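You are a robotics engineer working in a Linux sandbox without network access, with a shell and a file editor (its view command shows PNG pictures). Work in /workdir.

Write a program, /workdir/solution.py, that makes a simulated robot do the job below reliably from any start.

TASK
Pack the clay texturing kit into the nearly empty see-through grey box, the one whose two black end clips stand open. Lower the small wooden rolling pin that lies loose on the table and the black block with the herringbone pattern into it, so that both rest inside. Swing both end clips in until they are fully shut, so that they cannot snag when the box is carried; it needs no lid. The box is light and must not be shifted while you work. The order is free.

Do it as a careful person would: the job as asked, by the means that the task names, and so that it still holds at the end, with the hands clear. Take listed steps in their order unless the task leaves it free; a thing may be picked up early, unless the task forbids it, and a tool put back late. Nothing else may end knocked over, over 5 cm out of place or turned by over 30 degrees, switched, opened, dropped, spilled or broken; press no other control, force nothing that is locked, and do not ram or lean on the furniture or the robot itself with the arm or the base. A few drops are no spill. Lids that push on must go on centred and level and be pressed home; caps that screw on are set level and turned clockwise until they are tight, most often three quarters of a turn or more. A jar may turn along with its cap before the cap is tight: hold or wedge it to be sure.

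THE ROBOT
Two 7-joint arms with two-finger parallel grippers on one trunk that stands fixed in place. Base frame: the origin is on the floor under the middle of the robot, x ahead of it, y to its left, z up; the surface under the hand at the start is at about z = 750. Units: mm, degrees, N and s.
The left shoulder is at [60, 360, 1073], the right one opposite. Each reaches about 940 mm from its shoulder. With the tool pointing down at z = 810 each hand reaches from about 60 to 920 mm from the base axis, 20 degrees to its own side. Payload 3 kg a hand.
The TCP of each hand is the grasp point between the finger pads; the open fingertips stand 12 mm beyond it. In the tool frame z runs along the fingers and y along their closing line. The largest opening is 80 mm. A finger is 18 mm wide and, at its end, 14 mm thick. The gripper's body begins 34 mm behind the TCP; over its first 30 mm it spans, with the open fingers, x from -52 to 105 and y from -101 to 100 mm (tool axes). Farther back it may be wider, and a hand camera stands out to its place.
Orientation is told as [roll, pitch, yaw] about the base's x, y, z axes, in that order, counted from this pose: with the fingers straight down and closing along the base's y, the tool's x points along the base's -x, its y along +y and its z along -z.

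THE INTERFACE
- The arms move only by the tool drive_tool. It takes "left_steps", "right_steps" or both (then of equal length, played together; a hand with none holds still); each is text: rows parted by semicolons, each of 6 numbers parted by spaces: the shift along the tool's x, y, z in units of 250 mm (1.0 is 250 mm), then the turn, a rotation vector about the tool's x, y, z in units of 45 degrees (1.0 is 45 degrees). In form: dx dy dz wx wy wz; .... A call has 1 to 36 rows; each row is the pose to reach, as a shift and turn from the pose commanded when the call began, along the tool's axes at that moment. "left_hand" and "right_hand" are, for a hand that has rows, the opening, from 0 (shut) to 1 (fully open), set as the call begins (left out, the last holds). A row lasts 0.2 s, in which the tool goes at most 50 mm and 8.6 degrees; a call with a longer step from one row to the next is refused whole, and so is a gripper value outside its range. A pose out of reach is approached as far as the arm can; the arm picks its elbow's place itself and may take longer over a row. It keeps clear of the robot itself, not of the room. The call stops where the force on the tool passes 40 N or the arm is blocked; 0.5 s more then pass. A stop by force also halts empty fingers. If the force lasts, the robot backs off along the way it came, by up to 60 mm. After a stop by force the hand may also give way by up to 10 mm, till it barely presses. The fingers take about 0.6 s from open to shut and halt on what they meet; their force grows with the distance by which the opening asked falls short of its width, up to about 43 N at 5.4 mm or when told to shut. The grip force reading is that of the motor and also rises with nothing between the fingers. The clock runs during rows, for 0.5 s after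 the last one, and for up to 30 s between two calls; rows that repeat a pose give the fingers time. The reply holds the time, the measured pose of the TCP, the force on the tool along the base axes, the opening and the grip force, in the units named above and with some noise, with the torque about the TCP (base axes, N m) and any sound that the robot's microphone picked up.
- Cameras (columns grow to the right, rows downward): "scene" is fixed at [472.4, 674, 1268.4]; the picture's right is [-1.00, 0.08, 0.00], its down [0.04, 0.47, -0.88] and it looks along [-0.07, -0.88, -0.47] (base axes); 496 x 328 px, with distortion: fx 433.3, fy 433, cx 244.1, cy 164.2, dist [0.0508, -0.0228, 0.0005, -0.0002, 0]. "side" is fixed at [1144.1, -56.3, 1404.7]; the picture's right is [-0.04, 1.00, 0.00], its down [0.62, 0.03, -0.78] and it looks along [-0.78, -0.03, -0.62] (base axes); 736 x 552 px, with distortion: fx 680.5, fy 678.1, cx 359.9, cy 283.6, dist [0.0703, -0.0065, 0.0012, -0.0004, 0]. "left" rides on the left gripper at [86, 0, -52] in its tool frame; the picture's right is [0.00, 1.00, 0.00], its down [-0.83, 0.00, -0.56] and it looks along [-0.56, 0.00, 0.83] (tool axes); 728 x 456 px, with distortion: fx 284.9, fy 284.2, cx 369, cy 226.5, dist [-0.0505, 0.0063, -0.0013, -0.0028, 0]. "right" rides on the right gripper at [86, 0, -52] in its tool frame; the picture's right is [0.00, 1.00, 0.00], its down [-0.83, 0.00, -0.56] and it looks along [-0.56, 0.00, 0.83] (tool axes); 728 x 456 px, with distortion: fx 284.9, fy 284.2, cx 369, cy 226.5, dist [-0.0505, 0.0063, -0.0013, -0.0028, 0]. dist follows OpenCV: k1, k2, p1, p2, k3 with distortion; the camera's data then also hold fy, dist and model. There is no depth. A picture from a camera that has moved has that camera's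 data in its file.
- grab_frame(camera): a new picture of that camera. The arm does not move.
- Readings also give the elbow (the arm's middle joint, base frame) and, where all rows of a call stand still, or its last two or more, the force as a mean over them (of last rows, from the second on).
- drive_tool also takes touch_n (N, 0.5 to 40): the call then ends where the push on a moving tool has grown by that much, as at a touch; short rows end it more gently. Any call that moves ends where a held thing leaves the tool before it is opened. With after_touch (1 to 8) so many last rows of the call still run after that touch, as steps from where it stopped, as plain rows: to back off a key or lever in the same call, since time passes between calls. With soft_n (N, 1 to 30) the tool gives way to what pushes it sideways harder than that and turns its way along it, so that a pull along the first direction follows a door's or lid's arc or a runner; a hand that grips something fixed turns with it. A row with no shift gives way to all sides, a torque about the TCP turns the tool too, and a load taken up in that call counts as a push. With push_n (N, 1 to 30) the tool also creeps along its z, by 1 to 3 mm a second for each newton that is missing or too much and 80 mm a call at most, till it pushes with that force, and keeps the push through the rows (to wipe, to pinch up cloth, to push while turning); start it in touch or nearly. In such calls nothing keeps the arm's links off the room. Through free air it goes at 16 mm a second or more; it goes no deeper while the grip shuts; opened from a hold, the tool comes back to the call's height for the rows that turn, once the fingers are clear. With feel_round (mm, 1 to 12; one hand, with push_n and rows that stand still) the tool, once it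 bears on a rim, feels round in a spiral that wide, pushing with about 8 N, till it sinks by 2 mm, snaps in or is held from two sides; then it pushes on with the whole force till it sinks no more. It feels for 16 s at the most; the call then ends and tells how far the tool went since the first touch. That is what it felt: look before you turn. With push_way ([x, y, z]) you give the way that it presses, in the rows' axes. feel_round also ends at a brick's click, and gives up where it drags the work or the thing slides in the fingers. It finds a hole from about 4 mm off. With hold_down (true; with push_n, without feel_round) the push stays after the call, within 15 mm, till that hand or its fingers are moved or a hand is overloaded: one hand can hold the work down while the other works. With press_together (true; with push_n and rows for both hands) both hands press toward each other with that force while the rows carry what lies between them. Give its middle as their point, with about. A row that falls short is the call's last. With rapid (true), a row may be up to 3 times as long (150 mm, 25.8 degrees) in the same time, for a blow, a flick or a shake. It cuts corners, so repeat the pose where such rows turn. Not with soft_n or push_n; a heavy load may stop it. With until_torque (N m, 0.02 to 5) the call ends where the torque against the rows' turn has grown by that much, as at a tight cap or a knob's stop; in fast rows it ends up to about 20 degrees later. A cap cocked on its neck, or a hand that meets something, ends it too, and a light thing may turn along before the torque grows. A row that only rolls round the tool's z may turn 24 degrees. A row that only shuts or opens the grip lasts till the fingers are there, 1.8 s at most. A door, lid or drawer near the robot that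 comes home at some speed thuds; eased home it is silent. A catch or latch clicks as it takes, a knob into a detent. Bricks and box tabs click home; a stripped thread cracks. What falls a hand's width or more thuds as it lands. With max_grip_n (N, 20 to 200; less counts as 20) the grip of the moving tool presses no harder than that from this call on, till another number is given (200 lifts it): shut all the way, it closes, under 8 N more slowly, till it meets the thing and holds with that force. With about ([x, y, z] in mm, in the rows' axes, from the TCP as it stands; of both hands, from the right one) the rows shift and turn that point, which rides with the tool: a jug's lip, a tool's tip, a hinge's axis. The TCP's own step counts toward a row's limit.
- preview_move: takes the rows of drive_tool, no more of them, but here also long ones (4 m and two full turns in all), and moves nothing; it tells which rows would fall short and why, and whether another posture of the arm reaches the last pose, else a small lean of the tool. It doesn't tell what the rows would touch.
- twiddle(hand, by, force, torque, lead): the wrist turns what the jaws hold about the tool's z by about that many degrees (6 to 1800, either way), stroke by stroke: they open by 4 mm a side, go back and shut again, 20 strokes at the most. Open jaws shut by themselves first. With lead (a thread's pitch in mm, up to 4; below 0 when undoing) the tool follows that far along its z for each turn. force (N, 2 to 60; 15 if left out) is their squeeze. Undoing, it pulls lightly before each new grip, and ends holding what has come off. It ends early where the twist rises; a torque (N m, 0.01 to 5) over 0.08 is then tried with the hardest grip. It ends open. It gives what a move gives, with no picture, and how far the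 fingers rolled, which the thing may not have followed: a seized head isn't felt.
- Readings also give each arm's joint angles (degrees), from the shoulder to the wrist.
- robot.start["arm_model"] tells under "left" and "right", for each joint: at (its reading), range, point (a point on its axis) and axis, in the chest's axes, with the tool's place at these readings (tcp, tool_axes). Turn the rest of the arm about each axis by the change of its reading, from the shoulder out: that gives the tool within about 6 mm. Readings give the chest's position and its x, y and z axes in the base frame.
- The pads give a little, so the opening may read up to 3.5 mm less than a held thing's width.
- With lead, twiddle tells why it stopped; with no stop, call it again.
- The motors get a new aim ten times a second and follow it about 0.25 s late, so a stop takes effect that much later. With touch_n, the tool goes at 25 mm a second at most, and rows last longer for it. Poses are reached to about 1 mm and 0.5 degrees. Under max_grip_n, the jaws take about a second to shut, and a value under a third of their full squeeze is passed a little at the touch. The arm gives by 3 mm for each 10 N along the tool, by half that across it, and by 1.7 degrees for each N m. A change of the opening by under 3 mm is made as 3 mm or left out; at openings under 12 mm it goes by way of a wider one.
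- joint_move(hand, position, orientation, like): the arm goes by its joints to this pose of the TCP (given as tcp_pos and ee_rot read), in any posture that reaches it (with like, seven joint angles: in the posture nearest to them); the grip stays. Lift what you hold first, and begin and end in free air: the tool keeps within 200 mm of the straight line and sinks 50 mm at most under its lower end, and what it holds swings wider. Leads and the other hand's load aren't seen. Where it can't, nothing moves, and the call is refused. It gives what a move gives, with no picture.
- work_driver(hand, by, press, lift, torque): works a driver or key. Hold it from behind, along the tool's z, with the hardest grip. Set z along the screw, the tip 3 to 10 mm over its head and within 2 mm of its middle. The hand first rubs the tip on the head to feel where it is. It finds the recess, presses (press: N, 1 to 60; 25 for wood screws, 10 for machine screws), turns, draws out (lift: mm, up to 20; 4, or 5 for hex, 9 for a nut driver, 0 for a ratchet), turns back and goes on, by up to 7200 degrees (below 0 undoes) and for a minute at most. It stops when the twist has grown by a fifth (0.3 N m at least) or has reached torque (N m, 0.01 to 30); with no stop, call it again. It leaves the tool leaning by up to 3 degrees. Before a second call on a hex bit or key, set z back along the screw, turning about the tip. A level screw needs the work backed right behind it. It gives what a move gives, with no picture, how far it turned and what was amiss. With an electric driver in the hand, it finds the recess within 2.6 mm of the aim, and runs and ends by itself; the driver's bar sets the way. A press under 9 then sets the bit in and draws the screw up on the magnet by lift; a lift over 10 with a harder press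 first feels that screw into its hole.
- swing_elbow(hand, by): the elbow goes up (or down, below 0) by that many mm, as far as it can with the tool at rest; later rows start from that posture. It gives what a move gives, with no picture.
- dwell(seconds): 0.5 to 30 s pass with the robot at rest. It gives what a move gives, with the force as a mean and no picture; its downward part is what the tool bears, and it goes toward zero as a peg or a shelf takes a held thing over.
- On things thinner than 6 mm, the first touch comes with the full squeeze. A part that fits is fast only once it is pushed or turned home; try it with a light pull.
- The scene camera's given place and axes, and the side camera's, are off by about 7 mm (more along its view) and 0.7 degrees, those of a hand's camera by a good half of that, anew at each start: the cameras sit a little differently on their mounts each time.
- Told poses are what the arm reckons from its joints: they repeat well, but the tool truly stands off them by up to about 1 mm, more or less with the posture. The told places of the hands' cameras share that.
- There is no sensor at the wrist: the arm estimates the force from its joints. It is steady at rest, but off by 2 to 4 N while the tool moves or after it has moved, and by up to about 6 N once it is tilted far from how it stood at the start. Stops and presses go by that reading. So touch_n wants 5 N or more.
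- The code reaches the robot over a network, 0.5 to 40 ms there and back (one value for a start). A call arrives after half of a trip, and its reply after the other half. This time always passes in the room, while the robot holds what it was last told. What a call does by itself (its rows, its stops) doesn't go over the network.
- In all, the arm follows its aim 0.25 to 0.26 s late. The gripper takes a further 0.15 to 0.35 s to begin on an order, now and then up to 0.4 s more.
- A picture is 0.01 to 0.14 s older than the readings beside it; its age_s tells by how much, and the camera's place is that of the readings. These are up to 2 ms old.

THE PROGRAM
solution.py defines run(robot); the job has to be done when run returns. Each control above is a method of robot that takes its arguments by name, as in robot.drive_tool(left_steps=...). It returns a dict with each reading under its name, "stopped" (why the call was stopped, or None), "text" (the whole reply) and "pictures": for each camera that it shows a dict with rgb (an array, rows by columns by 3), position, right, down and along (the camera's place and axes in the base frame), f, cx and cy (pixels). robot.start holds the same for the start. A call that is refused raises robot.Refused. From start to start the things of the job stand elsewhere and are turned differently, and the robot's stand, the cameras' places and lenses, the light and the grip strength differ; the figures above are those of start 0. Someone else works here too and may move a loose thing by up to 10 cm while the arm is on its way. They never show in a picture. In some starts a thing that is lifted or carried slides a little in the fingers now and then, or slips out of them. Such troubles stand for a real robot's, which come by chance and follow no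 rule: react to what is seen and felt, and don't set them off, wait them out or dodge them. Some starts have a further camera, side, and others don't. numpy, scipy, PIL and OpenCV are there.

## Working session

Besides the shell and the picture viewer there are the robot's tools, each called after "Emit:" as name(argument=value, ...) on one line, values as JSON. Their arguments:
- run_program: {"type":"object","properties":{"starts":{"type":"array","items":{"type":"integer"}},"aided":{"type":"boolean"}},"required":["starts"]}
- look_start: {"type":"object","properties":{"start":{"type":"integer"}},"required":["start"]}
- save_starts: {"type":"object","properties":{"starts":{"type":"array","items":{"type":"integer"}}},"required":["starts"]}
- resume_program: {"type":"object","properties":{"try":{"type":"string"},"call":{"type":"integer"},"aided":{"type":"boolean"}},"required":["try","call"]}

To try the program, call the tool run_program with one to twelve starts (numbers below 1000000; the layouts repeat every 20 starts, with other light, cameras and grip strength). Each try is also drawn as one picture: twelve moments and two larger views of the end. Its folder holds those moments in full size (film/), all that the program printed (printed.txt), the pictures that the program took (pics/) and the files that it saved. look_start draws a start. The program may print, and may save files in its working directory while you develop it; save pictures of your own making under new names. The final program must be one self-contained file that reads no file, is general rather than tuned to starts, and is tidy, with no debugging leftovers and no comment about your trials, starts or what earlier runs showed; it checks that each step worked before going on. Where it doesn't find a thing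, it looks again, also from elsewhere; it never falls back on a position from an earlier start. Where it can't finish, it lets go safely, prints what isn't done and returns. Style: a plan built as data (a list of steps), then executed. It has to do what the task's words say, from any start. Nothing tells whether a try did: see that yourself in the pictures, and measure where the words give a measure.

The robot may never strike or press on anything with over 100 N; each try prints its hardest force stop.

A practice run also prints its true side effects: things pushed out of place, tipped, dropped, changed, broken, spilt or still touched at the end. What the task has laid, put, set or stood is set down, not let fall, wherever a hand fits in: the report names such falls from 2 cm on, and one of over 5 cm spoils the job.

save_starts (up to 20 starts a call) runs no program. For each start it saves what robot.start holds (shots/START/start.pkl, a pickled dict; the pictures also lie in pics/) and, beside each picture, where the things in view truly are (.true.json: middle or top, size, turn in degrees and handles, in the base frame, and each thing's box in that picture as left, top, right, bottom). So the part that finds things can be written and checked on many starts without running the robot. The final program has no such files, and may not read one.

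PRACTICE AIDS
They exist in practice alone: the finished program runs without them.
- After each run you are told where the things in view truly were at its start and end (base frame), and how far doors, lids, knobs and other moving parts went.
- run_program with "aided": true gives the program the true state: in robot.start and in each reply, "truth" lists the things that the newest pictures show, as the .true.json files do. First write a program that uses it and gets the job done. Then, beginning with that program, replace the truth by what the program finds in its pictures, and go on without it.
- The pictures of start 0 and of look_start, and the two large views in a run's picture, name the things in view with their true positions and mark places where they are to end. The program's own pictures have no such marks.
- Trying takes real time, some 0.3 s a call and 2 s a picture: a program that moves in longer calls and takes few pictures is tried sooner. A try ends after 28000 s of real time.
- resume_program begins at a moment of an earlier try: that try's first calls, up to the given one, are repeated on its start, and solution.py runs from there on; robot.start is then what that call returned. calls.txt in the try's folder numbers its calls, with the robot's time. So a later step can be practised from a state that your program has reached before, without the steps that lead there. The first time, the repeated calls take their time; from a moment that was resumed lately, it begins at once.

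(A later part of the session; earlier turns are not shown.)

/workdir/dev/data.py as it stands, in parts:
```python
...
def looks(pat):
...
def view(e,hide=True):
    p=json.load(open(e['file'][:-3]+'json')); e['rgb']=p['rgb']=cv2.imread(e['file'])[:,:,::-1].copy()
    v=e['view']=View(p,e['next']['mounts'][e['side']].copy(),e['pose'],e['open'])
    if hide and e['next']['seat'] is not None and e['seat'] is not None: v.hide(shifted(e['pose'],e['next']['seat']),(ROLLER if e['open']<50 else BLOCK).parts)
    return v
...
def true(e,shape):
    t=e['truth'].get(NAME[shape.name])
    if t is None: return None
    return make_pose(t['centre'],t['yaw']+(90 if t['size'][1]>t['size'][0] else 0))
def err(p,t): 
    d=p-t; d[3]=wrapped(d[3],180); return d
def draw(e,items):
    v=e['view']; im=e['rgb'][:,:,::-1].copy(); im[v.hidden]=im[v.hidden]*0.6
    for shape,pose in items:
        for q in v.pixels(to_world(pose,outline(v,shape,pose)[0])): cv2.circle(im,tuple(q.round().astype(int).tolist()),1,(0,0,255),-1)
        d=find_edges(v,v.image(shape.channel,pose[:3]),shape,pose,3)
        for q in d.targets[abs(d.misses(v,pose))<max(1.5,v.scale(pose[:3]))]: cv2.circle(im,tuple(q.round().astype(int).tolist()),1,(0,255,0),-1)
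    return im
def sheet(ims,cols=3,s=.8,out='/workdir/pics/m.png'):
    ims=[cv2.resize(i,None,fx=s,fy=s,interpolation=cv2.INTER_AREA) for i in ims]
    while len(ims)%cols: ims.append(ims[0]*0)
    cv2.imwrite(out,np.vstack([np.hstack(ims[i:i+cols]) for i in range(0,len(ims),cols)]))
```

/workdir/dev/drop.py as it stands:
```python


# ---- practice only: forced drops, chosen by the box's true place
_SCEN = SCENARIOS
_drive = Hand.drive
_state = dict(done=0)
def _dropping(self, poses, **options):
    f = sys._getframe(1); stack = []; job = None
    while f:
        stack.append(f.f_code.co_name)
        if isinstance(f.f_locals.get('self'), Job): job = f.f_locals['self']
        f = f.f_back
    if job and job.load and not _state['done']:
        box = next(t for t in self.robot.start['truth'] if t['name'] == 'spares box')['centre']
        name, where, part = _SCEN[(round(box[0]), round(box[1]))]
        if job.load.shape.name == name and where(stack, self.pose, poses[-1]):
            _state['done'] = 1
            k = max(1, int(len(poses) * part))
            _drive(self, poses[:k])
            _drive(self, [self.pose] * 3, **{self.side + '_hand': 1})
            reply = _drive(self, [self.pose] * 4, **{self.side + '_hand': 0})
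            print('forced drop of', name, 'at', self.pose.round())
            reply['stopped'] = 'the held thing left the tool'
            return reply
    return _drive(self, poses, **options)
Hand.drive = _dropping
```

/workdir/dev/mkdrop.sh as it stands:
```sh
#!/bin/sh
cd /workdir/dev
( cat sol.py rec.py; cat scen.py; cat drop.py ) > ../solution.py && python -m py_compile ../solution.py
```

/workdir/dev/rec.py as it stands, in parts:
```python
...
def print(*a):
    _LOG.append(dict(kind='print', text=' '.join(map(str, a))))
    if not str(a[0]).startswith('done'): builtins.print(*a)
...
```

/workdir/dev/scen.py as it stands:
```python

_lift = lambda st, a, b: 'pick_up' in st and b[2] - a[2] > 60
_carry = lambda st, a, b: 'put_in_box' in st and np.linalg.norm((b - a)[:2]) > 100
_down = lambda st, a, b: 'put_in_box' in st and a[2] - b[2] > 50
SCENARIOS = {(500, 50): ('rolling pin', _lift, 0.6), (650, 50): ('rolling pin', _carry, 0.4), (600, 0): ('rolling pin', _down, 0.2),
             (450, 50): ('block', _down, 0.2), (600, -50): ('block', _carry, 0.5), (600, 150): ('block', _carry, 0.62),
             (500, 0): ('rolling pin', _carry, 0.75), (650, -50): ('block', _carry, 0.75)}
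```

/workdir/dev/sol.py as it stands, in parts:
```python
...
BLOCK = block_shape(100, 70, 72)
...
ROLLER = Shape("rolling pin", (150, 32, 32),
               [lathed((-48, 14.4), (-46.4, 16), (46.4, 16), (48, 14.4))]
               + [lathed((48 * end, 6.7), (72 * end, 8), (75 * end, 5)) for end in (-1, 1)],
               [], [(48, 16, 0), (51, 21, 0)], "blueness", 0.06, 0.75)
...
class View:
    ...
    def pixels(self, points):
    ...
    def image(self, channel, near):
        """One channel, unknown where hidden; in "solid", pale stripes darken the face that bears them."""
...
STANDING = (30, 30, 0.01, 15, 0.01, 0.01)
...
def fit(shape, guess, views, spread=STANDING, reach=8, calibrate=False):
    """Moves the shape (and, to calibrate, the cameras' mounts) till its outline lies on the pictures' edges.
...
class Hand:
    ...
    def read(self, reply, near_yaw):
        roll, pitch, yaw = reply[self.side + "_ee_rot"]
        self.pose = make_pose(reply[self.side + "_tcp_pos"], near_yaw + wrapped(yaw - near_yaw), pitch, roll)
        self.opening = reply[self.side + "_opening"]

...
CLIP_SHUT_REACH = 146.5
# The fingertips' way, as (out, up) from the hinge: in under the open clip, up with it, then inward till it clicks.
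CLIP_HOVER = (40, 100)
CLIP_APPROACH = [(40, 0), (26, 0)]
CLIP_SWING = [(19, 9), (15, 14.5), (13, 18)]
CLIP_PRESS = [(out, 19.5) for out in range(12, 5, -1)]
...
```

Emit:
run_program(starts=[20,21,22,24,26,28,35,38], aided=true)

```text
start 20: the program ran to its end; ended at 236 s after 138 calls; force stops 0; side effects: none; picture: runs/009_start20/film.png
truly, at the start (base frame, mm): thick wooden roller middle [690.0, -175.0, 766.0], turned -90.0 degrees; spares box middle [500.0, 50.0, 791.0], turned 0.0 degrees; black pattern block middle [520.0, -250.0, 786.0], turned -90.0 degrees; spares box front clip middle [500.0, -101.0, 821.0], turned to 60.4 degrees (shut 0.0, open 120.0); spares box back clip middle [500.0, 201.0, 821.0], turned to 60.4 degrees (shut 0.0, open 120.0); black kidney rib middle [490.0, 118.0, 756.0]; kitchen scale tare button middle [668.0, 119.0, 769.0], slid to -0.0 (shut 0.0, open 2.0); kitchen scale middle [750.0, 180.0, 759.0], turned -86.0 degrees; leopard spotted pot middle [747.0, -537.0, 845.0], turned -90.0 degrees
truly, at the end (base frame, mm): thick wooden roller middle [500.0, 60.0, 770.0], turned 0.0 degrees; spares box middle [500.0, 50.0, 791.0], turned 0.0 degrees; black pattern block middle [499.0, -5.0, 790.0], turned 180.0 degrees; spares box front clip middle [500.0, -88.0, 829.0], turned to 0.0 degrees (shut 0.0, open 120.0); spares box back clip middle [500.0, 188.0, 829.0], turned to 0.0 degrees (shut 0.0, open 120.0); rubber stamp middle [670.0, 430.0, 789.0], turned -90.0 degrees; leopard spotted pot middle [747.0, -537.0, 845.0], turned -90.0 degrees
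truly, parts that move: spares box front clip turns from 0 (shut) to 120 (open) degrees: 60.4 at the start, 0 to 60.4 on the way, 0 at the end; spares box back clip turns from 0 (shut) to 120 (open) degrees: 60.4 at the start, 0 to 60.5 on the way, 0 at the end; kitchen scale tare button slides from 0 (shut) to 2 (open) mm: -0 at the start, -0 to -0 on the way, -0 at the end; lilac turntable turns from 0 (shut) to 360 (open) degrees: -0 at the start, -0 to -0 on the way, -0 at the end
forced drop of rolling pin at [ 690. -206.  880.  -90.    0.    0.]
trying again: the right hand was stopped: the held thing left the tool

start 21: the program ran to its end; ended at 63 s after 66 calls; force stops 0; side effects: roller was dropped, not set down; picture: runs/009_start21/film.png
truly, at the start (base frame, mm): thick wooden roller middle [840.0, -175.0, 766.0], turned -90.0 degrees; spares box middle [650.0, 50.0, 791.0], turned 0.0 degrees; black pattern block middle [670.0, -250.0, 786.0], turned -90.0 degrees; spares box front clip middle [650.0, -101.0, 821.0], turned to 60.4 degrees (shut 0.0, open 120.0); spares box back clip middle [650.0, 201.0, 821.0], turned to 60.4 degrees (shut 0.0, open 120.0); black kidney rib middle [640.0, 118.0, 756.0]; kitchen scale tare button middle [818.0, 119.0, 769.0], slid to -0.0 (shut 0.0, open 2.0); rubber stamp middle [820.0, 430.0, 789.0], turned -90.0 degrees
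truly, at the end (base frame, mm): thick wooden roller middle [932.0, -91.0, 766.0], turned -141.0 degrees; spares box middle [650.0, 50.0, 791.0], turned 0.0 degrees; black pattern block middle [670.0, -250.0, 786.0], turned -90.0 degrees; spares box front clip middle [650.0, -101.0, 821.0], turned to 60.4 degrees (shut 0.0, open 120.0); spares box back clip middle [650.0, 201.0, 821.0], turned to 60.4 degrees (shut 0.0, open 120.0); black kidney rib middle [640.0, 118.0, 756.0]; wooden stirring stick middle [850.0, 60.0, 754.0], turned 0.0 degrees; kitchen scale tare button middle [818.0, 119.0, 769.0], slid to -0.0 (shut 0.0, open 2.0); mixing cup middle [1015.0, -8.0, 778.0], turned -93.0 degrees; black paint cup middle [1000.0, -230.0, 778.0], turned -90.0 degrees; kitchen scale middle [900.0, 180.0, 759.0], turned -86.0 degrees
truly, parts that move: spares box front clip turns from 0 (shut) to 120 (open) degrees: 60.4 at the start, 60.4 to 60.4 on the way, 60.4 at the end; spares box back clip turns from 0 (shut) to 120 (open) degrees: 60.4 at the start, 60.4 to 60.4 on the way, 60.4 at the end; kitchen scale tare button slides from 0 (shut) to 2 (open) mm: -0 at the start, -0 to -0 on the way, -0 at the end; lilac turntable turns from 0 (shut) to 360 (open) degrees: -0 at the start, -0 to -0 on the way, -0 at the end
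forced drop of rolling pin at [ 788. -117.  930.  -60.    0.   -0.]
trying again: the right hand was stopped: the held thing left the tool
gave up, since no hand can get at the rolling pin. Not done: lay the rolling pin in the box; set the block in the box; shut the clip at the block's end; shut the clip at the other end; see that the rolling pin is still inside; see that the block is still inside; take the hands away

start 22: the program ran to its end; ended at 100 s after 62 calls; force stops 0; side effects: roller was dropped, not set down; picture: runs/009_start22/film.png
truly, at the start (base frame, mm): thick wooden roller middle [790.0, -225.0, 766.0], turned -90.0 degrees; spares box middle [600.0, 0.0, 791.0], turned 0.0 degrees; black pattern block middle [620.0, -300.0, 786.0], turned -90.0 degrees; spares box front clip middle [600.0, -151.0, 821.0], turned to 60.4 degrees (shut 0.0, open 120.0); spares box back clip middle [600.0, 151.0, 821.0], turned to 60.4 degrees (shut 0.0, open 120.0); black kidney rib middle [590.0, 68.0, 756.0]; kitchen scale tare button middle [768.0, 69.0, 769.0], slid to -0.0 (shut 0.0, open 2.0)
truly, at the end (base frame, mm): thick wooden roller middle [588.0, -10.0, 770.0], turned -25.0 degrees; spares box middle [599.0, 0.0, 791.0], turned 0.0 degrees; black pattern block middle [621.0, -300.0, 786.0], turned -90.0 degrees; spares box front clip middle [599.0, -151.0, 821.0], turned to 60.5 degrees (shut 0.0, open 120.0); spares box back clip middle [599.0, 151.0, 821.0], turned to 60.6 degrees (shut 0.0, open 120.0); black paint cup middle [950.0, -280.0, 778.0], turned -90.0 degrees; leopard spotted pot middle [847.0, -587.0, 845.0], turned -90.0 degrees; wooden stirring stick middle [800.0, 10.0, 754.0], turned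 0.0 degrees; mixing cup middle [920.0, -80.0, 778.0], turned -90.0 degrees; lilac turntable middle [839.0, -604.0, 782.0], turned to -0.0 degrees (shut 0.0, open 360.0); black kidney rib middle [595.0, 70.0, 756.0]; banding wheel middle [839.0, -604.0, 761.0], turned -90.0 degrees; kitchen scale tare button middle [768.0, 69.0, 769.0], slid to -0.0 (shut 0.0, open 2.0); blue paint cup middle [1010.0, -190.0, 778.0], turned -90.0 degrees
truly, parts that move: spares box front clip turns from 0 (shut) to 120 (open) degrees: 60.4 at the start, 60.4 to 60.5 on the way, 60.5 at the end; spares box back clip turns from 0 (shut) to 120 (open) degrees: 60.4 at the start, 60.4 to 60.6 on the way, 60.6 at the end; kitchen scale tare button slides from 0 (shut) to 2 (open) mm: -0 at the start, -0 to -0 on the way, -0 at the end; lilac turntable turns from 0 (shut) to 360 (open) degrees: -0 at the start, -0 to -0 on the way, -0 at the end
forced drop of rolling pin at [629.   9. 907.   0.  -0.   0.]
trying again: the right hand was stopped: the held thing left the tool
gave up, since the rolling pin leaves no room for the block. Not done: set the block in the box; shut the clip at the block's end; shut the clip at the other end; see that the rolling pin is still inside; see that the block is still inside; take the hands away

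start 24: the program ran to its end; ended at 197 s after 117 calls; force stops 0; side effects: pattern block was dropped, not set down; black pattern block was let fall 10 cm into its place; picture: runs/009_start24/film.png
truly, at the start (base frame, mm): thick wooden roller middle [640.0, -175.0, 766.0], turned -90.0 degrees; spares box middle [450.0, 50.0, 791.0], turned 0.0 degrees; black pattern block middle [470.0, -250.0, 786.0], turned -90.0 degrees; spares box front clip middle [450.0, -101.0, 821.0], turned to 60.4 degrees (shut 0.0, open 120.0); spares box back clip middle [450.0, 201.0, 821.0], turned to 60.4 degrees (shut 0.0, open 120.0); leopard spotted pot middle [697.0, -537.0, 845.0], turned -90.0 degrees; kitchen scale middle [700.0, 180.0, 759.0], turned -86.0 degrees; kitchen scale tare button middle [618.0, 119.0, 769.0], slid to -0.0 (shut 0.0, open 2.0); black paint cup middle [800.0, -230.0, 778.0], turned -90.0 degrees; lilac turntable middle [689.0, -554.0, 782.0], turned to -0.0 degrees (shut 0.0, open 360.0); wooden stirring stick middle [650.0, 60.0, 754.0], turned 0.0 degrees; banding wheel middle [689.0, -554.0, 761.0], turned -90.0 degrees; mixing cup middle [770.0, -30.0, 778.0], turned -90.0 degrees; rubber stamp middle [620.0, 430.0, 789.0], turned -90.0 degrees; black kidney rib middle [440.0, 118.0, 756.0]
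truly, at the end (base frame, mm): thick wooden roller middle [451.0, 60.0, 770.0], turned 0.0 degrees; spares box middle [450.0, 50.0, 791.0], turned 0.0 degrees; black pattern block middle [449.0, -5.0, 790.0], turned -180.0 degrees; spares box front clip middle [450.0, -88.0, 829.0], turned to 0.0 degrees (shut 0.0, open 120.0); spares box back clip middle [450.0, 188.0, 829.0], turned to 0.0 degrees (shut 0.0, open 120.0); rubber stamp middle [620.0, 430.0, 789.0], turned -90.0 degrees; leopard spotted pot middle [697.0, -537.0, 845.0], turned -90.0 degrees; lilac turntable middle [689.0, -554.0, 782.0], turned to -0.0 degrees (shut 0.0, open 360.0); black kidney rib middle [440.0, 118.0, 756.0]
truly, parts that move: spares box front clip turns from 0 (shut) to 120 (open) degrees: 60.4 at the start, 0 to 60.5 on the way, 0 at the end; spares box back clip turns from 0 (shut) to 120 (open) degrees: 60.4 at the start, 0 to 60.5 on the way, 0 at the end; kitchen scale tare button slides from 0 (shut) to 2 (open) mm: -0 at the start, -0 to -0 on the way, -0 at the end; lilac turntable turns from 0 (shut) to 360 (open) degrees: -0 at the start, -0 to -0 on the way, -0 at the end
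forced drop of block at [448.  -5. 909.  -0.  -1.  -0.]
trying again: the right hand was stopped: the held thing left the tool

start 26: the program ran to its end; ended at 287 s after 205 calls; force stops 0; side effects: none; picture: runs/009_start26/film.png
truly, at the start (base frame, mm): thick wooden roller middle [790.0, -275.0, 766.0], turned -90.0 degrees; spares box middle [600.0, -50.0, 791.0], turned 0.0 degrees; black pattern block middle [620.0, -350.0, 786.0], turned -90.0 degrees; spares box front clip middle [600.0, -201.0, 821.0], turned to 60.4 degrees (shut 0.0, open 120.0); spares box back clip middle [600.0, 101.0, 821.0], turned to 60.4 degrees (shut 0.0, open 120.0); black kidney rib middle [590.0, 18.0, 756.0]; kitchen scale tare button middle [768.0, 19.0, 769.0], slid to -0.0 (shut 0.0, open 2.0)
truly, at the end (base frame, mm): thick wooden roller middle [601.0, -39.0, 770.0], turned 0.0 degrees; spares box middle [600.0, -49.0, 791.0], turned 0.0 degrees; black pattern block middle [601.0, -104.0, 789.0], turned 180.0 degrees; spares box front clip middle [600.0, -199.0, 806.0], turned to 119.9 degrees (shut 0.0, open 120.0); spares box back clip middle [600.0, 102.0, 821.0], turned to 60.7 degrees (shut 0.0, open 120.0); black kidney rib middle [591.0, 21.0, 756.0]; wooden stirring stick middle [800.0, -40.0, 754.0], turned 0.0 degrees; kitchen scale tare button middle [768.0, 19.0, 769.0], slid to -0.0 (shut 0.0, open 2.0); mixing cup middle [920.0, -130.0, 778.0], turned -90.0 degrees; black paint cup middle [950.0, -330.0, 778.0], turned -90.0 degrees; blue paint cup middle [1010.0, -240.0, 778.0], turned -90.0 degrees; kitchen scale middle [850.0, 80.0, 759.0], turned -86.0 degrees
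truly, parts that move: spares box front clip turns from 0 (shut) to 120 (open) degrees: 60.4 at the start, 60.4 to 119.9 on the way, 119.9 at the end; spares box back clip turns from 0 (shut) to 120 (open) degrees: 60.4 at the start, 60.4 to 60.7 on the way, 60.7 at the end; kitchen scale tare button slides from 0 (shut) to 2 (open) mm: -0 at the start, -0 to -0 on the way, -0 at the end; lilac turntable turns from 0 (shut) to 360 (open) degrees: -0 at the start, -0 to -0 on the way, -0 at the end
forced drop of block at [ 609. -229.  930.   45.    0.    0.]
trying again: the right hand was stopped: the held thing left the tool
gave up, since it did not work in 8 tries. Not done: shut the clip at the block's end; shut the clip at the other end; see that the rolling pin is still inside; see that the block is still inside; take the hands away

start 28: the program ran to its end; ended at 275 s after 209 calls; force stops 0; side effects: none; picture: runs/009_start28/film.png
truly, at the start (base frame, mm): thick wooden roller middle [790.0, -75.0, 766.0], turned -90.0 degrees; spares box middle [600.0, 150.0, 791.0], turned 0.0 degrees; black pattern block middle [620.0, -150.0, 786.0], turned -90.0 degrees; spares box front clip middle [600.0, -1.0, 821.0], turned to 60.4 degrees (shut 0.0, open 120.0); spares box back clip middle [600.0, 301.0, 821.0], turned to 60.4 degrees (shut 0.0, open 120.0); black kidney rib middle [590.0, 218.0, 756.0]; kitchen scale tare button middle [768.0, 219.0, 769.0], slid to -0.0 (shut 0.0, open 2.0); rubber stamp middle [770.0, 530.0, 789.0], turned -90.0 degrees; kitchen scale middle [850.0, 280.0, 759.0], turned -86.0 degrees; wooden stirring stick middle [800.0, 160.0, 754.0], turned 0.0 degrees; leopard spotted pot middle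 [847.0, -437.0, 845.0], turned -90.0 degrees
truly, at the end (base frame, mm): thick wooden roller middle [600.0, 160.0, 770.0], turned 1.0 degrees; spares box middle [600.0, 150.0, 791.0], turned 0.0 degrees; black pattern block middle [601.0, 95.0, 789.0], turned -180.0 degrees; spares box front clip middle [600.0, 0.0, 806.0], turned to 120.0 degrees (shut 0.0, open 120.0); spares box back clip middle [600.0, 301.0, 820.0], turned to 61.1 degrees (shut 0.0, open 120.0); black kidney rib middle [591.0, 216.0, 756.0]; wooden stirring stick middle [800.0, 160.0, 754.0], turned 0.0 degrees; kitchen scale tare button middle [768.0, 219.0, 769.0], slid to -0.0 (shut 0.0, open 2.0); mixing cup middle [920.0, 70.0, 778.0], turned -90.0 degrees; black paint cup middle [950.0, -130.0, 778.0], turned -90.0 degrees; blue paint cup middle [1010.0, -40.0, 778.0], turned -90.0 degrees; kitchen scale middle [850.0, 280.0, 759.0], turned -86.0 degrees
truly, parts that move: spares box front clip turns from 0 (shut) to 120 (open) degrees: 60.4 at the start, 60.4 to 120 on the way, 120 at the end; spares box back clip turns from 0 (shut) to 120 (open) degrees: 60.4 at the start, 60.4 to 61.1 on the way, 61.1 at the end; kitchen scale tare button slides from 0 (shut) to 2 (open) mm: -0 at the start, -0 to -0 on the way, -0 at the end; lilac turntable turns from 0 (shut) to 360 (open) degrees: -0 at the start, -0 to -0 on the way, -0 at the end
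forced drop of block at [605.  14. 929.  30.  -0.   0.]
trying again: the right hand was stopped: the held thing left the tool
gave up, since it did not work in 8 tries. Not done: shut the clip at the block's end; shut the clip at the other end; see that the rolling pin is still inside; see that the block is still inside; take the hands away

start 35: the program ran to its end; ended at 97 s after 58 calls; force stops 0; side effects: roller was dropped, not set down; picture: runs/009_start35/film.png
truly, at the start (base frame, mm): thick wooden roller middle [690.0, -225.0, 766.0], turned -90.0 degrees; spares box middle [500.0, 0.0, 791.0], turned 0.0 degrees; black pattern block middle [520.0, -300.0, 786.0], turned -90.0 degrees; spares box front clip middle [500.0, -151.0, 821.0], turned to 60.4 degrees (shut 0.0, open 120.0); spares box back clip middle [500.0, 151.0, 821.0], turned to 60.4 degrees (shut 0.0, open 120.0); kitchen scale tare button middle [668.0, 69.0, 769.0], slid to -0.0 (shut 0.0, open 2.0); black kidney rib middle [490.0, 68.0, 756.0]; kitchen scale middle [750.0, 130.0, 759.0], turned -86.0 degrees; wooden stirring stick middle [700.0, 10.0, 754.0], turned 0.0 degrees; rubber stamp middle [670.0, 380.0, 789.0], turned -90.0 degrees
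truly, at the end (base frame, mm): thick wooden roller middle [545.0, 31.0, 770.0], turned -114.0 degrees; spares box middle [502.0, 0.0, 791.0], turned 0.0 degrees; black pattern block middle [520.0, -300.0, 786.0], turned -90.0 degrees; spares box front clip middle [503.0, -151.0, 821.0], turned to 60.7 degrees (shut 0.0, open 120.0); spares box back clip middle [501.0, 151.0, 821.0], turned to 60.6 degrees (shut 0.0, open 120.0); black paint cup middle [850.0, -280.0, 778.0], turned -90.0 degrees; leopard spotted pot middle [747.0, -587.0, 845.0], turned -90.0 degrees; wooden stirring stick middle [700.0, 10.0, 754.0], turned 0.0 degrees; lilac turntable middle [739.0, -604.0, 782.0], turned to -0.0 degrees (shut 0.0, open 360.0); mixing cup middle [820.0, -80.0, 778.0], turned -90.0 degrees; black kidney rib middle [501.0, 69.0, 756.0]; rubber stamp middle [670.0, 380.0, 789.0], turned -90.0 degrees; banding wheel middle [739.0, -604.0, 761.0], turned -90.0 degrees; kitchen scale tare button middle [668.0, 69.0, 769.0], slid to -0.0 (shut 0.0, open 2.0); blue paint cup middle [910.0, -190.0, 778.0], turned -90.0 degrees
truly, parts that move: spares box front clip turns from 0 (shut) to 120 (open) degrees: 60.4 at the start, 60.4 to 60.7 on the way, 60.7 at the end; spares box back clip turns from 0 (shut) to 120 (open) degrees: 60.4 at the start, 60.4 to 60.6 on the way, 60.6 at the end; kitchen scale tare button slides from 0 (shut) to 2 (open) mm: -0 at the start, -0 to -0 on the way, -0 at the end; lilac turntable turns from 0 (shut) to 360 (open) degrees: -0 at the start, -0 to -0 on the way, -0 at the end
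forced drop of rolling pin at [550. -15. 930.  10.   0.  -0.]
trying again: the right hand was stopped: the held thing left the tool
gave up, since the rolling pin leaves no room for the block. Not done: set the block in the box; shut the clip at the block's end; shut the clip at the other end; see that the rolling pin is still inside; see that the block is still inside; take the hands away

start 38: the program ran to its end; ended at 205 s after 127 calls; force stops 0; side effects: pattern block was dropped, not set down; black pattern block was let fall 10 cm into its place; picture: runs/009_start38/film.png
truly, at the start (base frame, mm): thick wooden roller middle [840.0, -275.0, 766.0], turned -90.0 degrees; spares box middle [650.0, -50.0, 791.0], turned 0.0 degrees; black pattern block middle [670.0, -350.0, 786.0], turned -90.0 degrees; spares box front clip middle [650.0, -201.0, 821.0], turned to 60.4 degrees (shut 0.0, open 120.0); spares box back clip middle [650.0, 101.0, 821.0], turned to 60.4 degrees (shut 0.0, open 120.0); black kidney rib middle [640.0, 18.0, 756.0]; kitchen scale tare button middle [818.0, 19.0, 769.0], slid to -0.0 (shut 0.0, open 2.0); kitchen scale middle [900.0, 80.0, 759.0], turned -86.0 degrees; wooden stirring stick middle [850.0, -40.0, 754.0], turned 0.0 degrees; rubber stamp middle [820.0, 330.0, 789.0], turned -90.0 degrees
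truly, at the end (base frame, mm): thick wooden roller middle [645.0, -22.0, 770.0], turned 24.0 degrees; spares box middle [651.0, -53.0, 791.0], turned 0.0 degrees; black pattern block middle [655.0, -86.0, 789.0], turned -160.0 degrees; spares box front clip middle [651.0, -192.0, 829.0], turned to 0.0 degrees (shut 0.0, open 120.0); spares box back clip middle [651.0, 85.0, 829.0], turned to 0.0 degrees (shut 0.0, open 120.0)
truly, parts that move: spares box front clip turns from 0 (shut) to 120 (open) degrees: 60.4 at the start, 0 to 61 on the way, 0 at the end; spares box back clip turns from 0 (shut) to 120 (open) degrees: 60.4 at the start, 0 to 62.7 on the way, 0 at the end; kitchen scale tare button slides from 0 (shut) to 2 (open) mm: -0 at the start, -0 to -0 on the way, -0 at the end; lilac turntable turns from 0 (shut) to 360 (open) degrees: -0 at the start, -0 to -0 on the way, -0 at the end
forced drop of block at [ 652. -137.  931.   10.   -0.    0.]
trying again: the right hand was stopped: the held thing left the tool
```

```bash
cd /workdir/dev; cat > t10.py <<'EOF'
from data import *
ims=[]
for pat in ('009_start24','009_start38','009_start22','009_start35'):
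    es=[e for e in looks(pat) if 'find' in e['stack'] and e['seat'] is None]
    sh=BLOCK if pat[-2:] in('24','38') else ROLLER
    e=next(e for e in es if true(e,sh) is not None and true(e,sh)[2]>750+sh.size[2]/2+2); v=view(e); g=e['next']['known'][sh.name]
    print(pat,e['n'],err(g[0],true(e,sh)),g[1:])
    s=fit(sh,true(e,sh),[v],STANDING,6); print('   from truth',err(s.pose,true(e,sh)),s.match)
    im=draw(e,[(sh,g[0])]); ims.append(cv2.resize(im[20:290,180:560],None,fx=1.7,fy=1.7))
sheet(ims,2,1)
EOF
python t10.py; for d in ../runs/00[5-8]*; do python - $d <<'EOF'
import pickle,sys,numpy as np
try: L=pickle.load(open(sys.argv[1]+'/log.pkl','rb'))
except: sys.exit()
S=np.array([np.r_[e['seat'],e['poses'][e['side']][1]] for e in L if isinstance(e,dict) and e.get('seat') is not None])
if len(S):
    r=S[S[:,6]<50]; r=r[r[:,6]>25]; b=S[S[:,6]>65]
    print(sys.argv[1][8:],np.ptp(r,axis=0)[[0,2,4]].round(1),np.ptp(b,axis=0)[[0,2,4]].round(1) if len(b) else '',end=' | ')
EOF
done; cat ../runs/005_start16/printed.txt | head -30 | cut -c1-200
```

```text
009_start24 72 [  6.87  -1.69 -10.21  -0.42  -0.     0.  ] (np.float64(0.64), np.float64(1.0))
   from truth [-1.58 -0.52 -0.   -0.28  0.   -0.  ] 0.47435897435897434
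009_start38 68 [ -2.12 -49.88 119.19  -9.9    0.12   0.2 ] (np.float64(0.9779411764705882), np.float64(0.5483870967741935))
   from truth [-1.59 -2.48 -0.    0.36  0.    0.  ] 0.4935064935064935
009_start22 43 [ 0.12  2.16 -1.45 -0.15  0.   -0.  ] (np.float64(1.0), np.float64(1.0))
   from truth [-0.17  2.23  0.   -0.19 -0.    0.  ] 1.0
009_start35 39 [ 0.6  -1.27 -0.76  0.35 -0.    0.  ] (np.float64(0.953125), np.float64(1.0))
   from truth [ 0.37 -1.38  0.    0.36  0.   -0.  ] 0.96875
006_start16 [1.7 1.3 2. ] [1.9 0.5 0.7] | 006_start3 [2.7 1.1 0.1]  | 007_start10 [2.  0.7 0.3] [1.2 0.4 0.5] | 007_start11 [1.7 2.1 2.6] [0.7 0.6 0.6] | 007_start12 [0.5 0.3 0.2] [ 4.  14.5  0.6] | 007_start13 [2.4 0.5 0.4] [0.8 0.2 0.8] | 007_start3 [2.9 0.3 0.3] [0.7 0.6 0.1] | 007_start5 [1.6 1.5 2.2] [2.1 0.1 0.7] | 007_start7 [2.1 0.4 0.2] [0.8 0.1 0.8] | 007_start9 [2.8 0.6 0.3] [1.1 0.9 0.9] | 008_start20 [1.  0.1 0.1] [1.  0.7 0.6] | 008_start21 [1.9 0.3 0.7] [2.2 0.5 0.6] | 008_start22 [2.1 0.1 0.2] [2.6 1.  1.1] | 008_start24 [2.2 0.3 0.2] [1.4 0.2 0.6] | 008_start26 [2.  0.4 0.2] [1.4 0.3 0.9] | 008_start28 [0.7 0.5 0.5] [2.1 0.5 0.5] | 008_start32 [2.5 0.7 0.4] [0.2 0.5 0.9] | 008_start34 [1.7 0.7 0.2] [2.  1.  0.8] | 008_start35 [0.6 0.1 0.3] [2.6 0.6 0.5] | 008_start37 [0.5 1.2 2.8] [2.6 0.8 0.6] | 008_start38 [2.4 0.3 0.2] [1.2 0.7 0.8] | 008_start39 [3.  0.5 0.1] [3.  0.4 0.6] | 1.4 right [ 585.7 -230.  1144.     0.    18.     0. ] err [-0.2  0.4 -0.5 -0.1  0.1  0.1] [1.7, -0.7, -1.2] 80.1 0.1  
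   T survey [('roller', [640.0, -225.0, 766.0], -90.0, 0), ('es box', [450.0, 0.0, 791.0], 0.0, 0), (' block', [470.0, -300.0, 786.0], -90.0, 0)]
2.8 left [ 585.7  230.  1144.     0.    18.     0. ] err [-0.7  0.   0.1  0.1 -0.2  0.2] [0.6, 0.0, -2.9] 80.1 0.0  
   T survey [('roller', [640.0, -225.0, 766.0], -90.0, 0), ('es box', [450.0, 0.0, 791.0], 0.0, 0), (' block', [470.0, -300.0, 786.0], -90.0, 0)]
4.7 right [ 420. -400. 1100.    0.    0.    0.] err [ 0.2 -0.4 -0.3  0.2  0.1  0.2] [-0.2, 0.7, 0.3] 80.1 0.0  
7.3 left [438.   88.5 996.5  60.   25.    0. ] err [ 0.   0.7  0.4  0.  -0.1 -0.1] [-0.4, 0.7, -4.0] 80.1 0.0  
   T box [('roller', [640.0, -225.0, 766.0], -90.0, 0), ('es box', [450.0, 0.0, 791.0], 0.0, 0), (' block', [470.0, -300.0, 786.0], -90.0, 0)]
10.3 left [446.  30. 988.   0.   0.   0.] err [-0.1  0.5  0.1 -0.2 -0.1  0.1] [0.4, 1.3, -3.9] 80.1 0.0  
   T box [('roller', [640.0, -225.0, 766.0], -90.0, 0), ('es box', [450.0, 0.0, 791.0], 0.0, 0), (' block', [470.0, -300.0, 786.0], -90.0, 0)]
13.5 left [ 462.1   -8.6 1027.5  -80.    15.     0. ] err [-0.3  0.5  0.2  0.   0.1  0. ] [-0.7, 1.0, -3.7] 80.1 0.0  
   T box [('roller', [640.0, -225.0, 766.0], -90.0, 0), ('es box', [450.0, 0.0, 791.0], 0.0, 0), (' block', [470.0, -300.0, 786.0], -90.0, 0)]
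16.9 left [ 414.9   20.3 1006.5 -170.    25.     0. ] err [-0.2  0.3  0.3  0.   0.  -0.1] [-0.9, 0.3, -2.4] 80.1 0.0  
   T box [('roller', [640.0, -225.0, 766.0], -90.0, 0), ('es box', [450.0, 0.0, 791.0], 0.0, 0), (' block', [470.0, -300.0, 786.0], -90.0, 0)]
22.7 left [ 420.  400. 1100.    0.    0.    0.] err [ 0.4  0.3  0.2 -0.1  0.2 -0.1] [-1.3, 0.3, -2.9] 80.1 0.0  
25.6 right [438.  -88.5 996.5 -60.   25.    0. ] err [-0.9 -0.1  0.3  0.   0.2  0. ] [1.5, -0.8, 0.0] 80.1 0.1  
   T box [('roller', [640.0, -225.0, 766.0], -90.0, 0), ('es box', [450.0, 0.0, 791.0], 0.0, 0), (' block', [470.0, -300.0, 786.0], -90.0, 0)]
28.7 right [446. -30. 988.   0.   0.   0.] err [-0.5  0.7  0.   0.   0.2 -0.1] [0.3, -0.2, -1.2] 80.1 0.0  
   T box [('roller', [640.0, -225.0, 766.0], -90.0, 0), ('es box', [450.0, 0.0, 791.0], 0.0, 0), (' block', [470.0, -300.0, 786.0], -90.0, 0)]
31.9 right [ 462.1    8.6 1027.5   80.    15.     0. ] err [-0.1 -0.1  0.3  0.2 -0.2  0.1] [-0.1, 0.5, -0.9] 80.1 0.2  
   T box [('roller', [640.0, -225.0, 766.0], -90.0, 0), ('es box', [450.0, 0.0, 791.0], 0.0, 0), (' block', [470.0, -300.0, 786.0], -90.0, 0)]
35.3 right [ 414.9  -20.3 1006.5  170.    25.     0. ] err [-0.3  0.4 -0.1 -0.1 -0.2 -0.2] [-1.3, 1.4, 1.0] 80.1 0.1  
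   T box [('roller', [640.0, -225.0, 766.0], -90.0, 0), ('es box', [450.0, 0.0, 791.0], 0.0, 0), (' block', [470.0, -300.0, 786.0], -90.0, 0)]
40.7 right [ 625.7 -230.  1124.     0.    18.     0. ] err [ 0.2  0.1 -0.1  0.   0.1  0. ] [1.6, -1.0, -1.1] 80.1 0.1  
   T find [('roller', [640.0, -225.0, 766.0], -90.0, 0), ('es box', [450.0, 0.0, 791.0], 0.0, 0), (' block', [470.0, -300.0, 786.0], -90.0, 0)]
44.3 right [ 640. -255.  880.  -90.    0.    0.] err [ 0.   0.4  0.4  0.   0.2 -0.1] [-1.0, 0.0, 0.2] 55.0 0.1  
   T hover [('roller', [640.0, -225.0, 766.0], -90.0, 0), ('es box', [450.0, 0.0, 791.0], 0.0, 0), (' block', [470.0, -300.0, 786.0], -90.0, 0)]
45.5 right [ 640. -255.  802.  -90.    0.    0.] err [-0.7  0.5 -0.2  0.1  0.2 -0.1] [0.1, 0.3, 0.9] 55.0 0.0  
   T near [('roller', [640.0, -225.0, 766.0], -90.0, 0), ('es box', [450.0, 0.0, 791.0], 0.0, 0), (' block', [470.0, -300.0, 786.0], -90.0, 0)]
47.4 right [ 640. -255.  772.  -90.    0.    0.] err [-0.2  0.6 -0.1  0.1  0.2 -0.1] [0.2, 0.4, 0.4] 55.0 0.0  
   T at [('roller', [640.0, -225.0, 766.0], -90.0, 0), ('es box', [450.0, 0.0, 791.0], 0.0, 0), (' block', [470.0, -300.0, 786.0], -90.0, 0)]
```

View /workdir/pics/m.png

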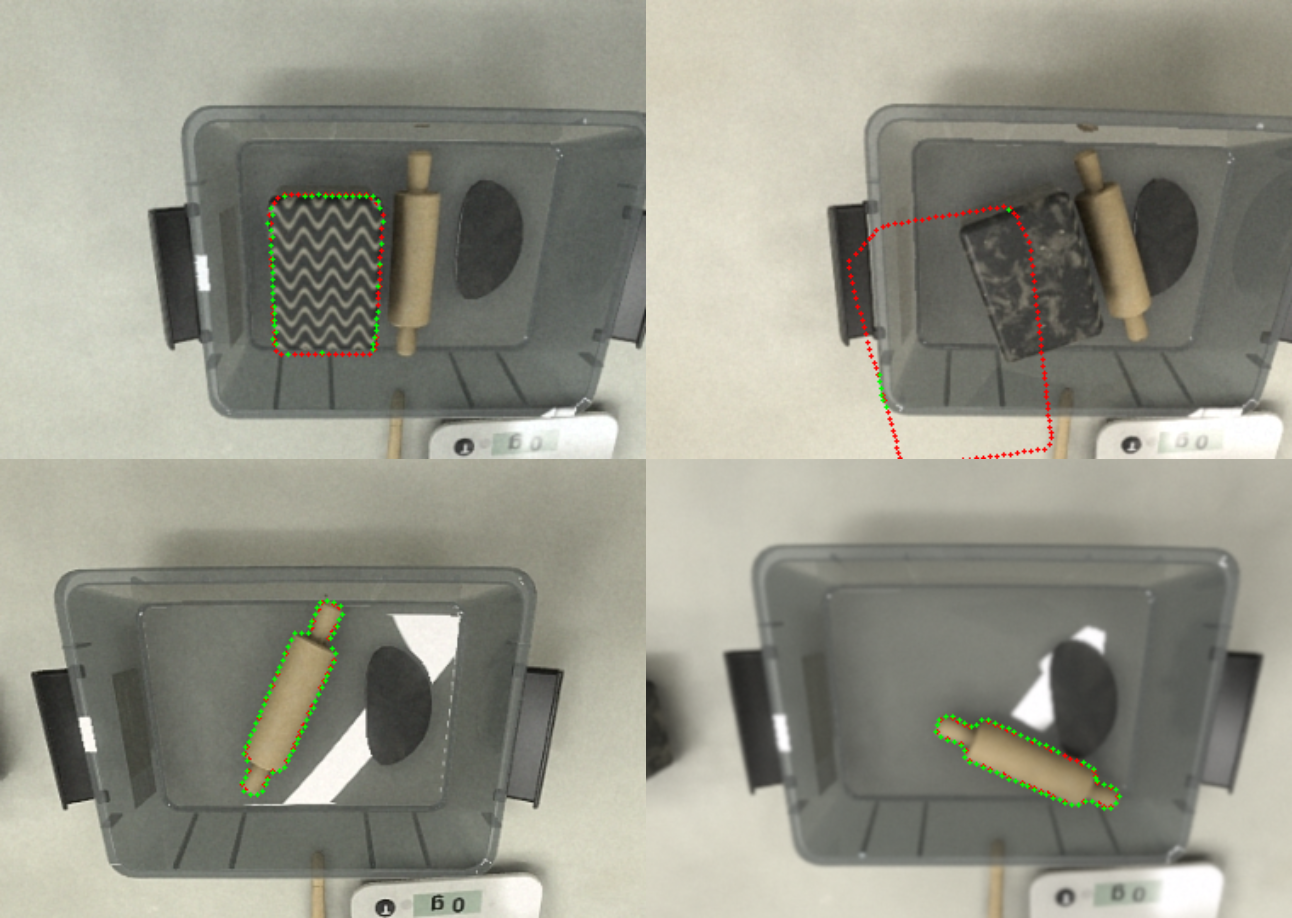

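```bash
cd /workdir/dev; cat > t10.py <<'EOF'
from data import *
ims=[]
for pat in ('009_start24','009_start38','008_start28'):
    es=[e for e in looks(pat) if 'find' in e['stack'] and e['seat'] is None]
    sh=BLOCK
    e=next(e for e in es if true(e,sh) is not None and true(e,sh)[2]>750+sh.size[2]/2+2); v=view(e)
    s=fit(sh,true(e,sh),[v],STANDING,6); print('   from truth',err(s.pose,true(e,sh)),s.match)
    c=v.pixels(s.pose[:3]).astype(int); sl=np.s_[c[1]-70:c[1]+70,c[0]-70:c[0]+70]
    ims.append(cv2.resize(draw(e,[(sh,s.pose)])[sl],None,fx=3,fy=3,interpolation=cv2.INTER_NEAREST))
    g=np.clip(np.nan_to_num(v.image('solid',s.pose[:3]))*2,0,255).astype(np.uint8)
    ims.append(cv2.resize(np.dstack([g]*3)[sl],None,fx=3,fy=3,interpolation=cv2.INTER_NEAREST))
    print(np.nan_to_num(v.image('solid',s.pose[:3]))[c[1]+5,c[0]-50:c[0]+50:2].round())
    print(v.light[c[1]+5,c[0]-50:c[0]+50:2].round())
sheet(ims[0::2]+ims[1::2],3,1)
EOF
python t10.py
```

```text
   from truth [-1.58 -0.52 -0.   -0.28  0.   -0.  ] 0.47435897435897434
[ 81.  77.  84.  82.  81.  84.  84.  83.  82.  77.  48.  43.  43.  44.  46.  46.  46.  44.  43.  40.  42.  45.  45.  45.  45.  42.  41.  38.  42.  42.  44.  44.  44.  43.  41.  38.  39.  42.  44.
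  50.  54.  50.  51.  55.  52.  50.  58.  75.  97. 124.]
[ 95. 100.  89.  85.  83.  87.  89.  89.  89.  96. 138. 132.  90.  75.  94.  95.  76.  90. 130. 141. 108.  74.  84.  96.  77.  79. 119. 139. 122.  83.  79.  96.  86.  73. 103. 139. 135.  92.  73.
  85.  75.  65.  70.  74.  61.  52.  59.  76.  98. 125.]
   from truth [-1.59 -2.48 -0.    0.36  0.    0.  ] 0.4935064935064935
[100. 100.  99.  99.  98. 100.  99. 100.  98.  89.  82.  66.  65.  69.  71.  72.  68.  75.  74.  67.  64.  62.  62.  57.  64.  67.  68.  69.  67.  64.  64.  65.  65.  64.  60.  60.  64.  63.  63.
  62.  60.  60.  57.  55.  46.  45.  56.  49.  59.  81.]
[102. 102. 104. 102. 100. 104. 105. 106. 107.  92.  85. 110. 101.  90.  88.  92.  90.  81.  83.  85.  86.  81.  91. 104.  88.  76.  80.  76.  73.  72.  76.  79.  72.  77.  79.  82.  67.  66.  67.
  66.  68.  65.  61.  68.  76.  74.  57.  49.  59.  82.]
   from truth [ 0.67 -0.61 -0.   -1.33 -0.    0.  ] 0.5443037974683544
[ 82.  76.  83.  79.  78.  81.  81.  81.  79.  64.  49.  42.  43.  44.  45.  44.  43.  42.  40.  41.  41.  42.  43.  43.  42.  41.  40.  41.  40.  42.  43.  43.  43.  43.  42.  40.  41.  42.  42.
  49.  48.  39.  41.  38.  37.  50.  47.  66.  87. 106.]
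[ 93. 100.  87.  82.  82.  85.  89.  89.  91. 112. 122. 130. 100.  73.  75.  72.  74. 112. 128. 127. 122.  80.  71.  75.  71.  87. 127. 125. 128.  98.  71.  74.  74.  75. 108. 128. 127. 119.  78.
  70.  64.  52.  70.  70.  72.  51.  47.  66.  87. 106.]
```

View /workdir/pics/m.png

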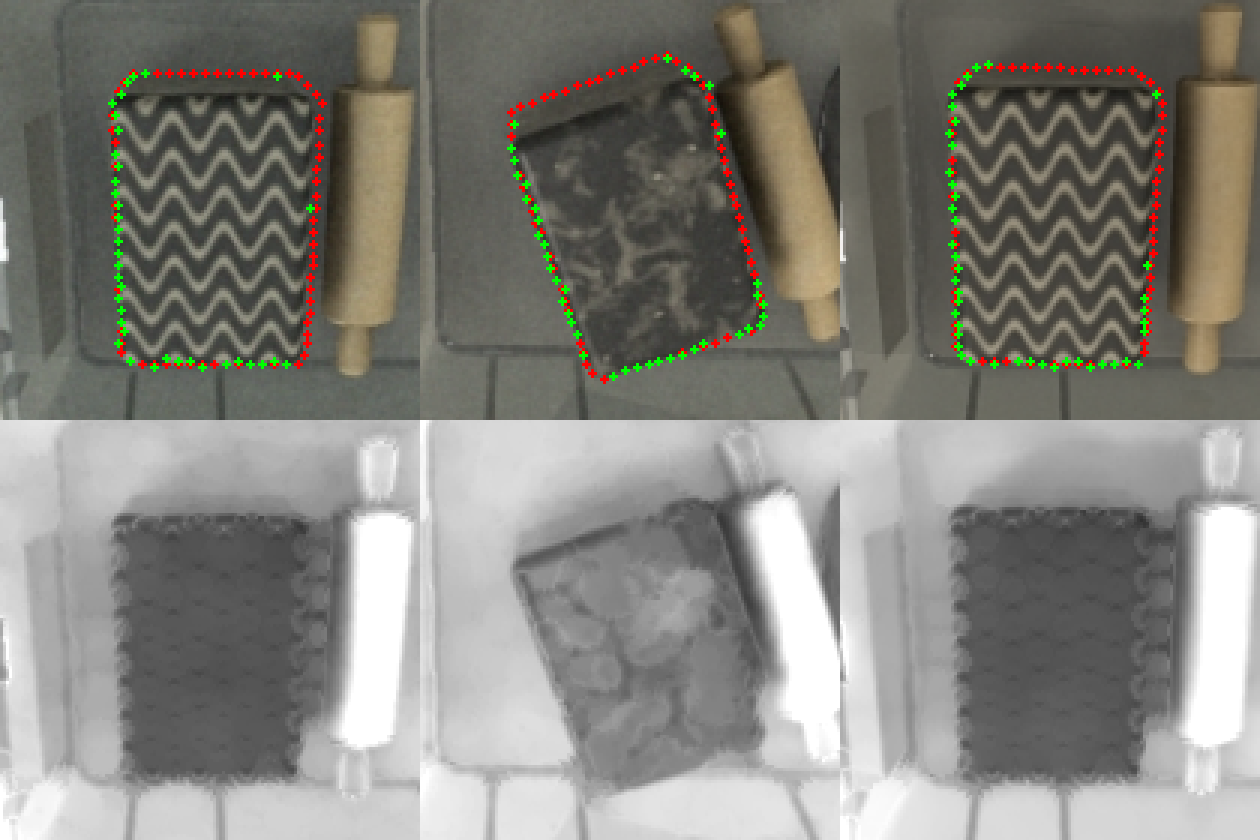

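```bash
cd /workdir/dev; python - <<'EOF'
s=open('sol.py').read()
def rep(a,b,n=1):
    global s
    assert s.count(a)==n,(a,s.count(a))
    s=s.replace(a,b)
rep('''CLIP_APPROACH = [(40, 0), (26, 0)]
CLIP_SWING = [(19, 9), (15, 14.5), (13, 18)]''','''CLIP_APPROACH = [(44, -28), (19, -28)]
CLIP_SWING = [(21, -14), (22, 0), (19, 9), (15, 14.5), (13, 18)]''')
rep("in under the open clip, up with it,","in under the clip however far it is open, up with it,")
open('sol.py','w').write(s)
EOF
sh mkdrop.sh
```

```text
(no output)
```

Emit:
run_program(starts=[26,28], aided=true)

```text
start 26: the program ran to its end; ended at 321 s after 202 calls; force stops 0; side effects: none; picture: runs/010_start26/film.png
truly, at the start (base frame, mm): thick wooden roller middle [790.0, -275.0, 766.0], turned -90.0 degrees; spares box middle [600.0, -50.0, 791.0], turned 0.0 degrees; black pattern block middle [620.0, -350.0, 786.0], turned -90.0 degrees; spares box front clip middle [600.0, -201.0, 821.0], turned to 60.4 degrees (shut 0.0, open 120.0); spares box back clip middle [600.0, 101.0, 821.0], turned to 60.4 degrees (shut 0.0, open 120.0); black kidney rib middle [590.0, 18.0, 756.0]; kitchen scale tare button middle [768.0, 19.0, 769.0], slid to -0.0 (shut 0.0, open 2.0)
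truly, at the end (base frame, mm): thick wooden roller middle [601.0, -23.0, 770.0], turned 0.0 degrees; spares box middle [600.0, -33.0, 791.0], turned 0.0 degrees; black pattern block middle [600.0, -88.0, 789.0], turned -180.0 degrees; spares box front clip middle [601.0, -171.0, 829.0], turned to 0.0 degrees (shut 0.0, open 120.0); spares box back clip middle [600.0, 106.0, 829.0], turned to 0.0 degrees (shut 0.0, open 120.0)
truly, parts that move: spares box front clip turns from 0 (shut) to 120 (open) degrees: 60.4 at the start, 0 to 120 on the way, 0 at the end; spares box back clip turns from 0 (shut) to 120 (open) degrees: 60.4 at the start, 0 to 62.9 on the way, 0 at the end; kitchen scale tare button slides from 0 (shut) to 2 (open) mm: -0 at the start, -0 to -0 on the way, -0 at the end; lilac turntable turns from 0 (shut) to 360 (open) degrees: -0 at the start, -0 to -0 on the way, -0 at the end
trying again: the right hand was stopped: stopped in row 6 (right hand): the held thing left the tool; the commanded pose is now the measured one
forced drop of block at [ 606. -218.  930.   43.   -0.    0.]
trying again: the right hand was stopped: the held thing left the tool

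start 28: the program ran to its end; ended at 256 s after 167 calls; force stops 0; side effects: none; picture: runs/010_start28/film.png
truly, at the start (base frame, mm): thick wooden roller middle [790.0, -75.0, 766.0], turned -90.0 degrees; spares box middle [600.0, 150.0, 791.0], turned 0.0 degrees; black pattern block middle [620.0, -150.0, 786.0], turned -90.0 degrees; spares box front clip middle [600.0, -1.0, 821.0], turned to 60.4 degrees (shut 0.0, open 120.0); spares box back clip middle [600.0, 301.0, 821.0], turned to 60.4 degrees (shut 0.0, open 120.0); black kidney rib middle [590.0, 218.0, 756.0]; kitchen scale tare button middle [768.0, 219.0, 769.0], slid to -0.0 (shut 0.0, open 2.0); rubber stamp middle [770.0, 530.0, 789.0], turned -90.0 degrees; kitchen scale middle [850.0, 280.0, 759.0], turned -86.0 degrees; wooden stirring stick middle [800.0, 160.0, 754.0], turned 0.0 degrees; leopard spotted pot middle [847.0, -437.0, 845.0], turned -90.0 degrees
truly, at the end (base frame, mm): thick wooden roller middle [601.0, 170.0, 770.0], turned 1.0 degrees; spares box middle [600.0, 161.0, 791.0], turned 0.0 degrees; black pattern block middle [601.0, 105.0, 789.0], turned -180.0 degrees; spares box front clip middle [600.0, 23.0, 829.0], turned to 0.0 degrees (shut 0.0, open 120.0); spares box back clip middle [600.0, 299.0, 829.0], turned to 0.0 degrees (shut 0.0, open 120.0); blank tile middle [550.0, -600.0, 754.0], turned -90.0 degrees; black kidney rib middle [591.0, 229.0, 756.0]
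truly, parts that move: spares box front clip turns from 0 (shut) to 120 (open) degrees: 60.4 at the start, 0 to 120 on the way, 0 at the end; spares box back clip turns from 0 (shut) to 120 (open) degrees: 60.4 at the start, 0 to 62.4 on the way, 0 at the end; kitchen scale tare button slides from 0 (shut) to 2 (open) mm: -0 at the start, -0 to -0 on the way, -0 at the end; lilac turntable turns from 0 (shut) to 360 (open) degrees: -0 at the start, -0 to -0 on the way, -0 at the end
forced drop of block at [606.  13. 930.  29.  -1.   0.]
trying again: the right hand was stopped: the held thing left the tool
```

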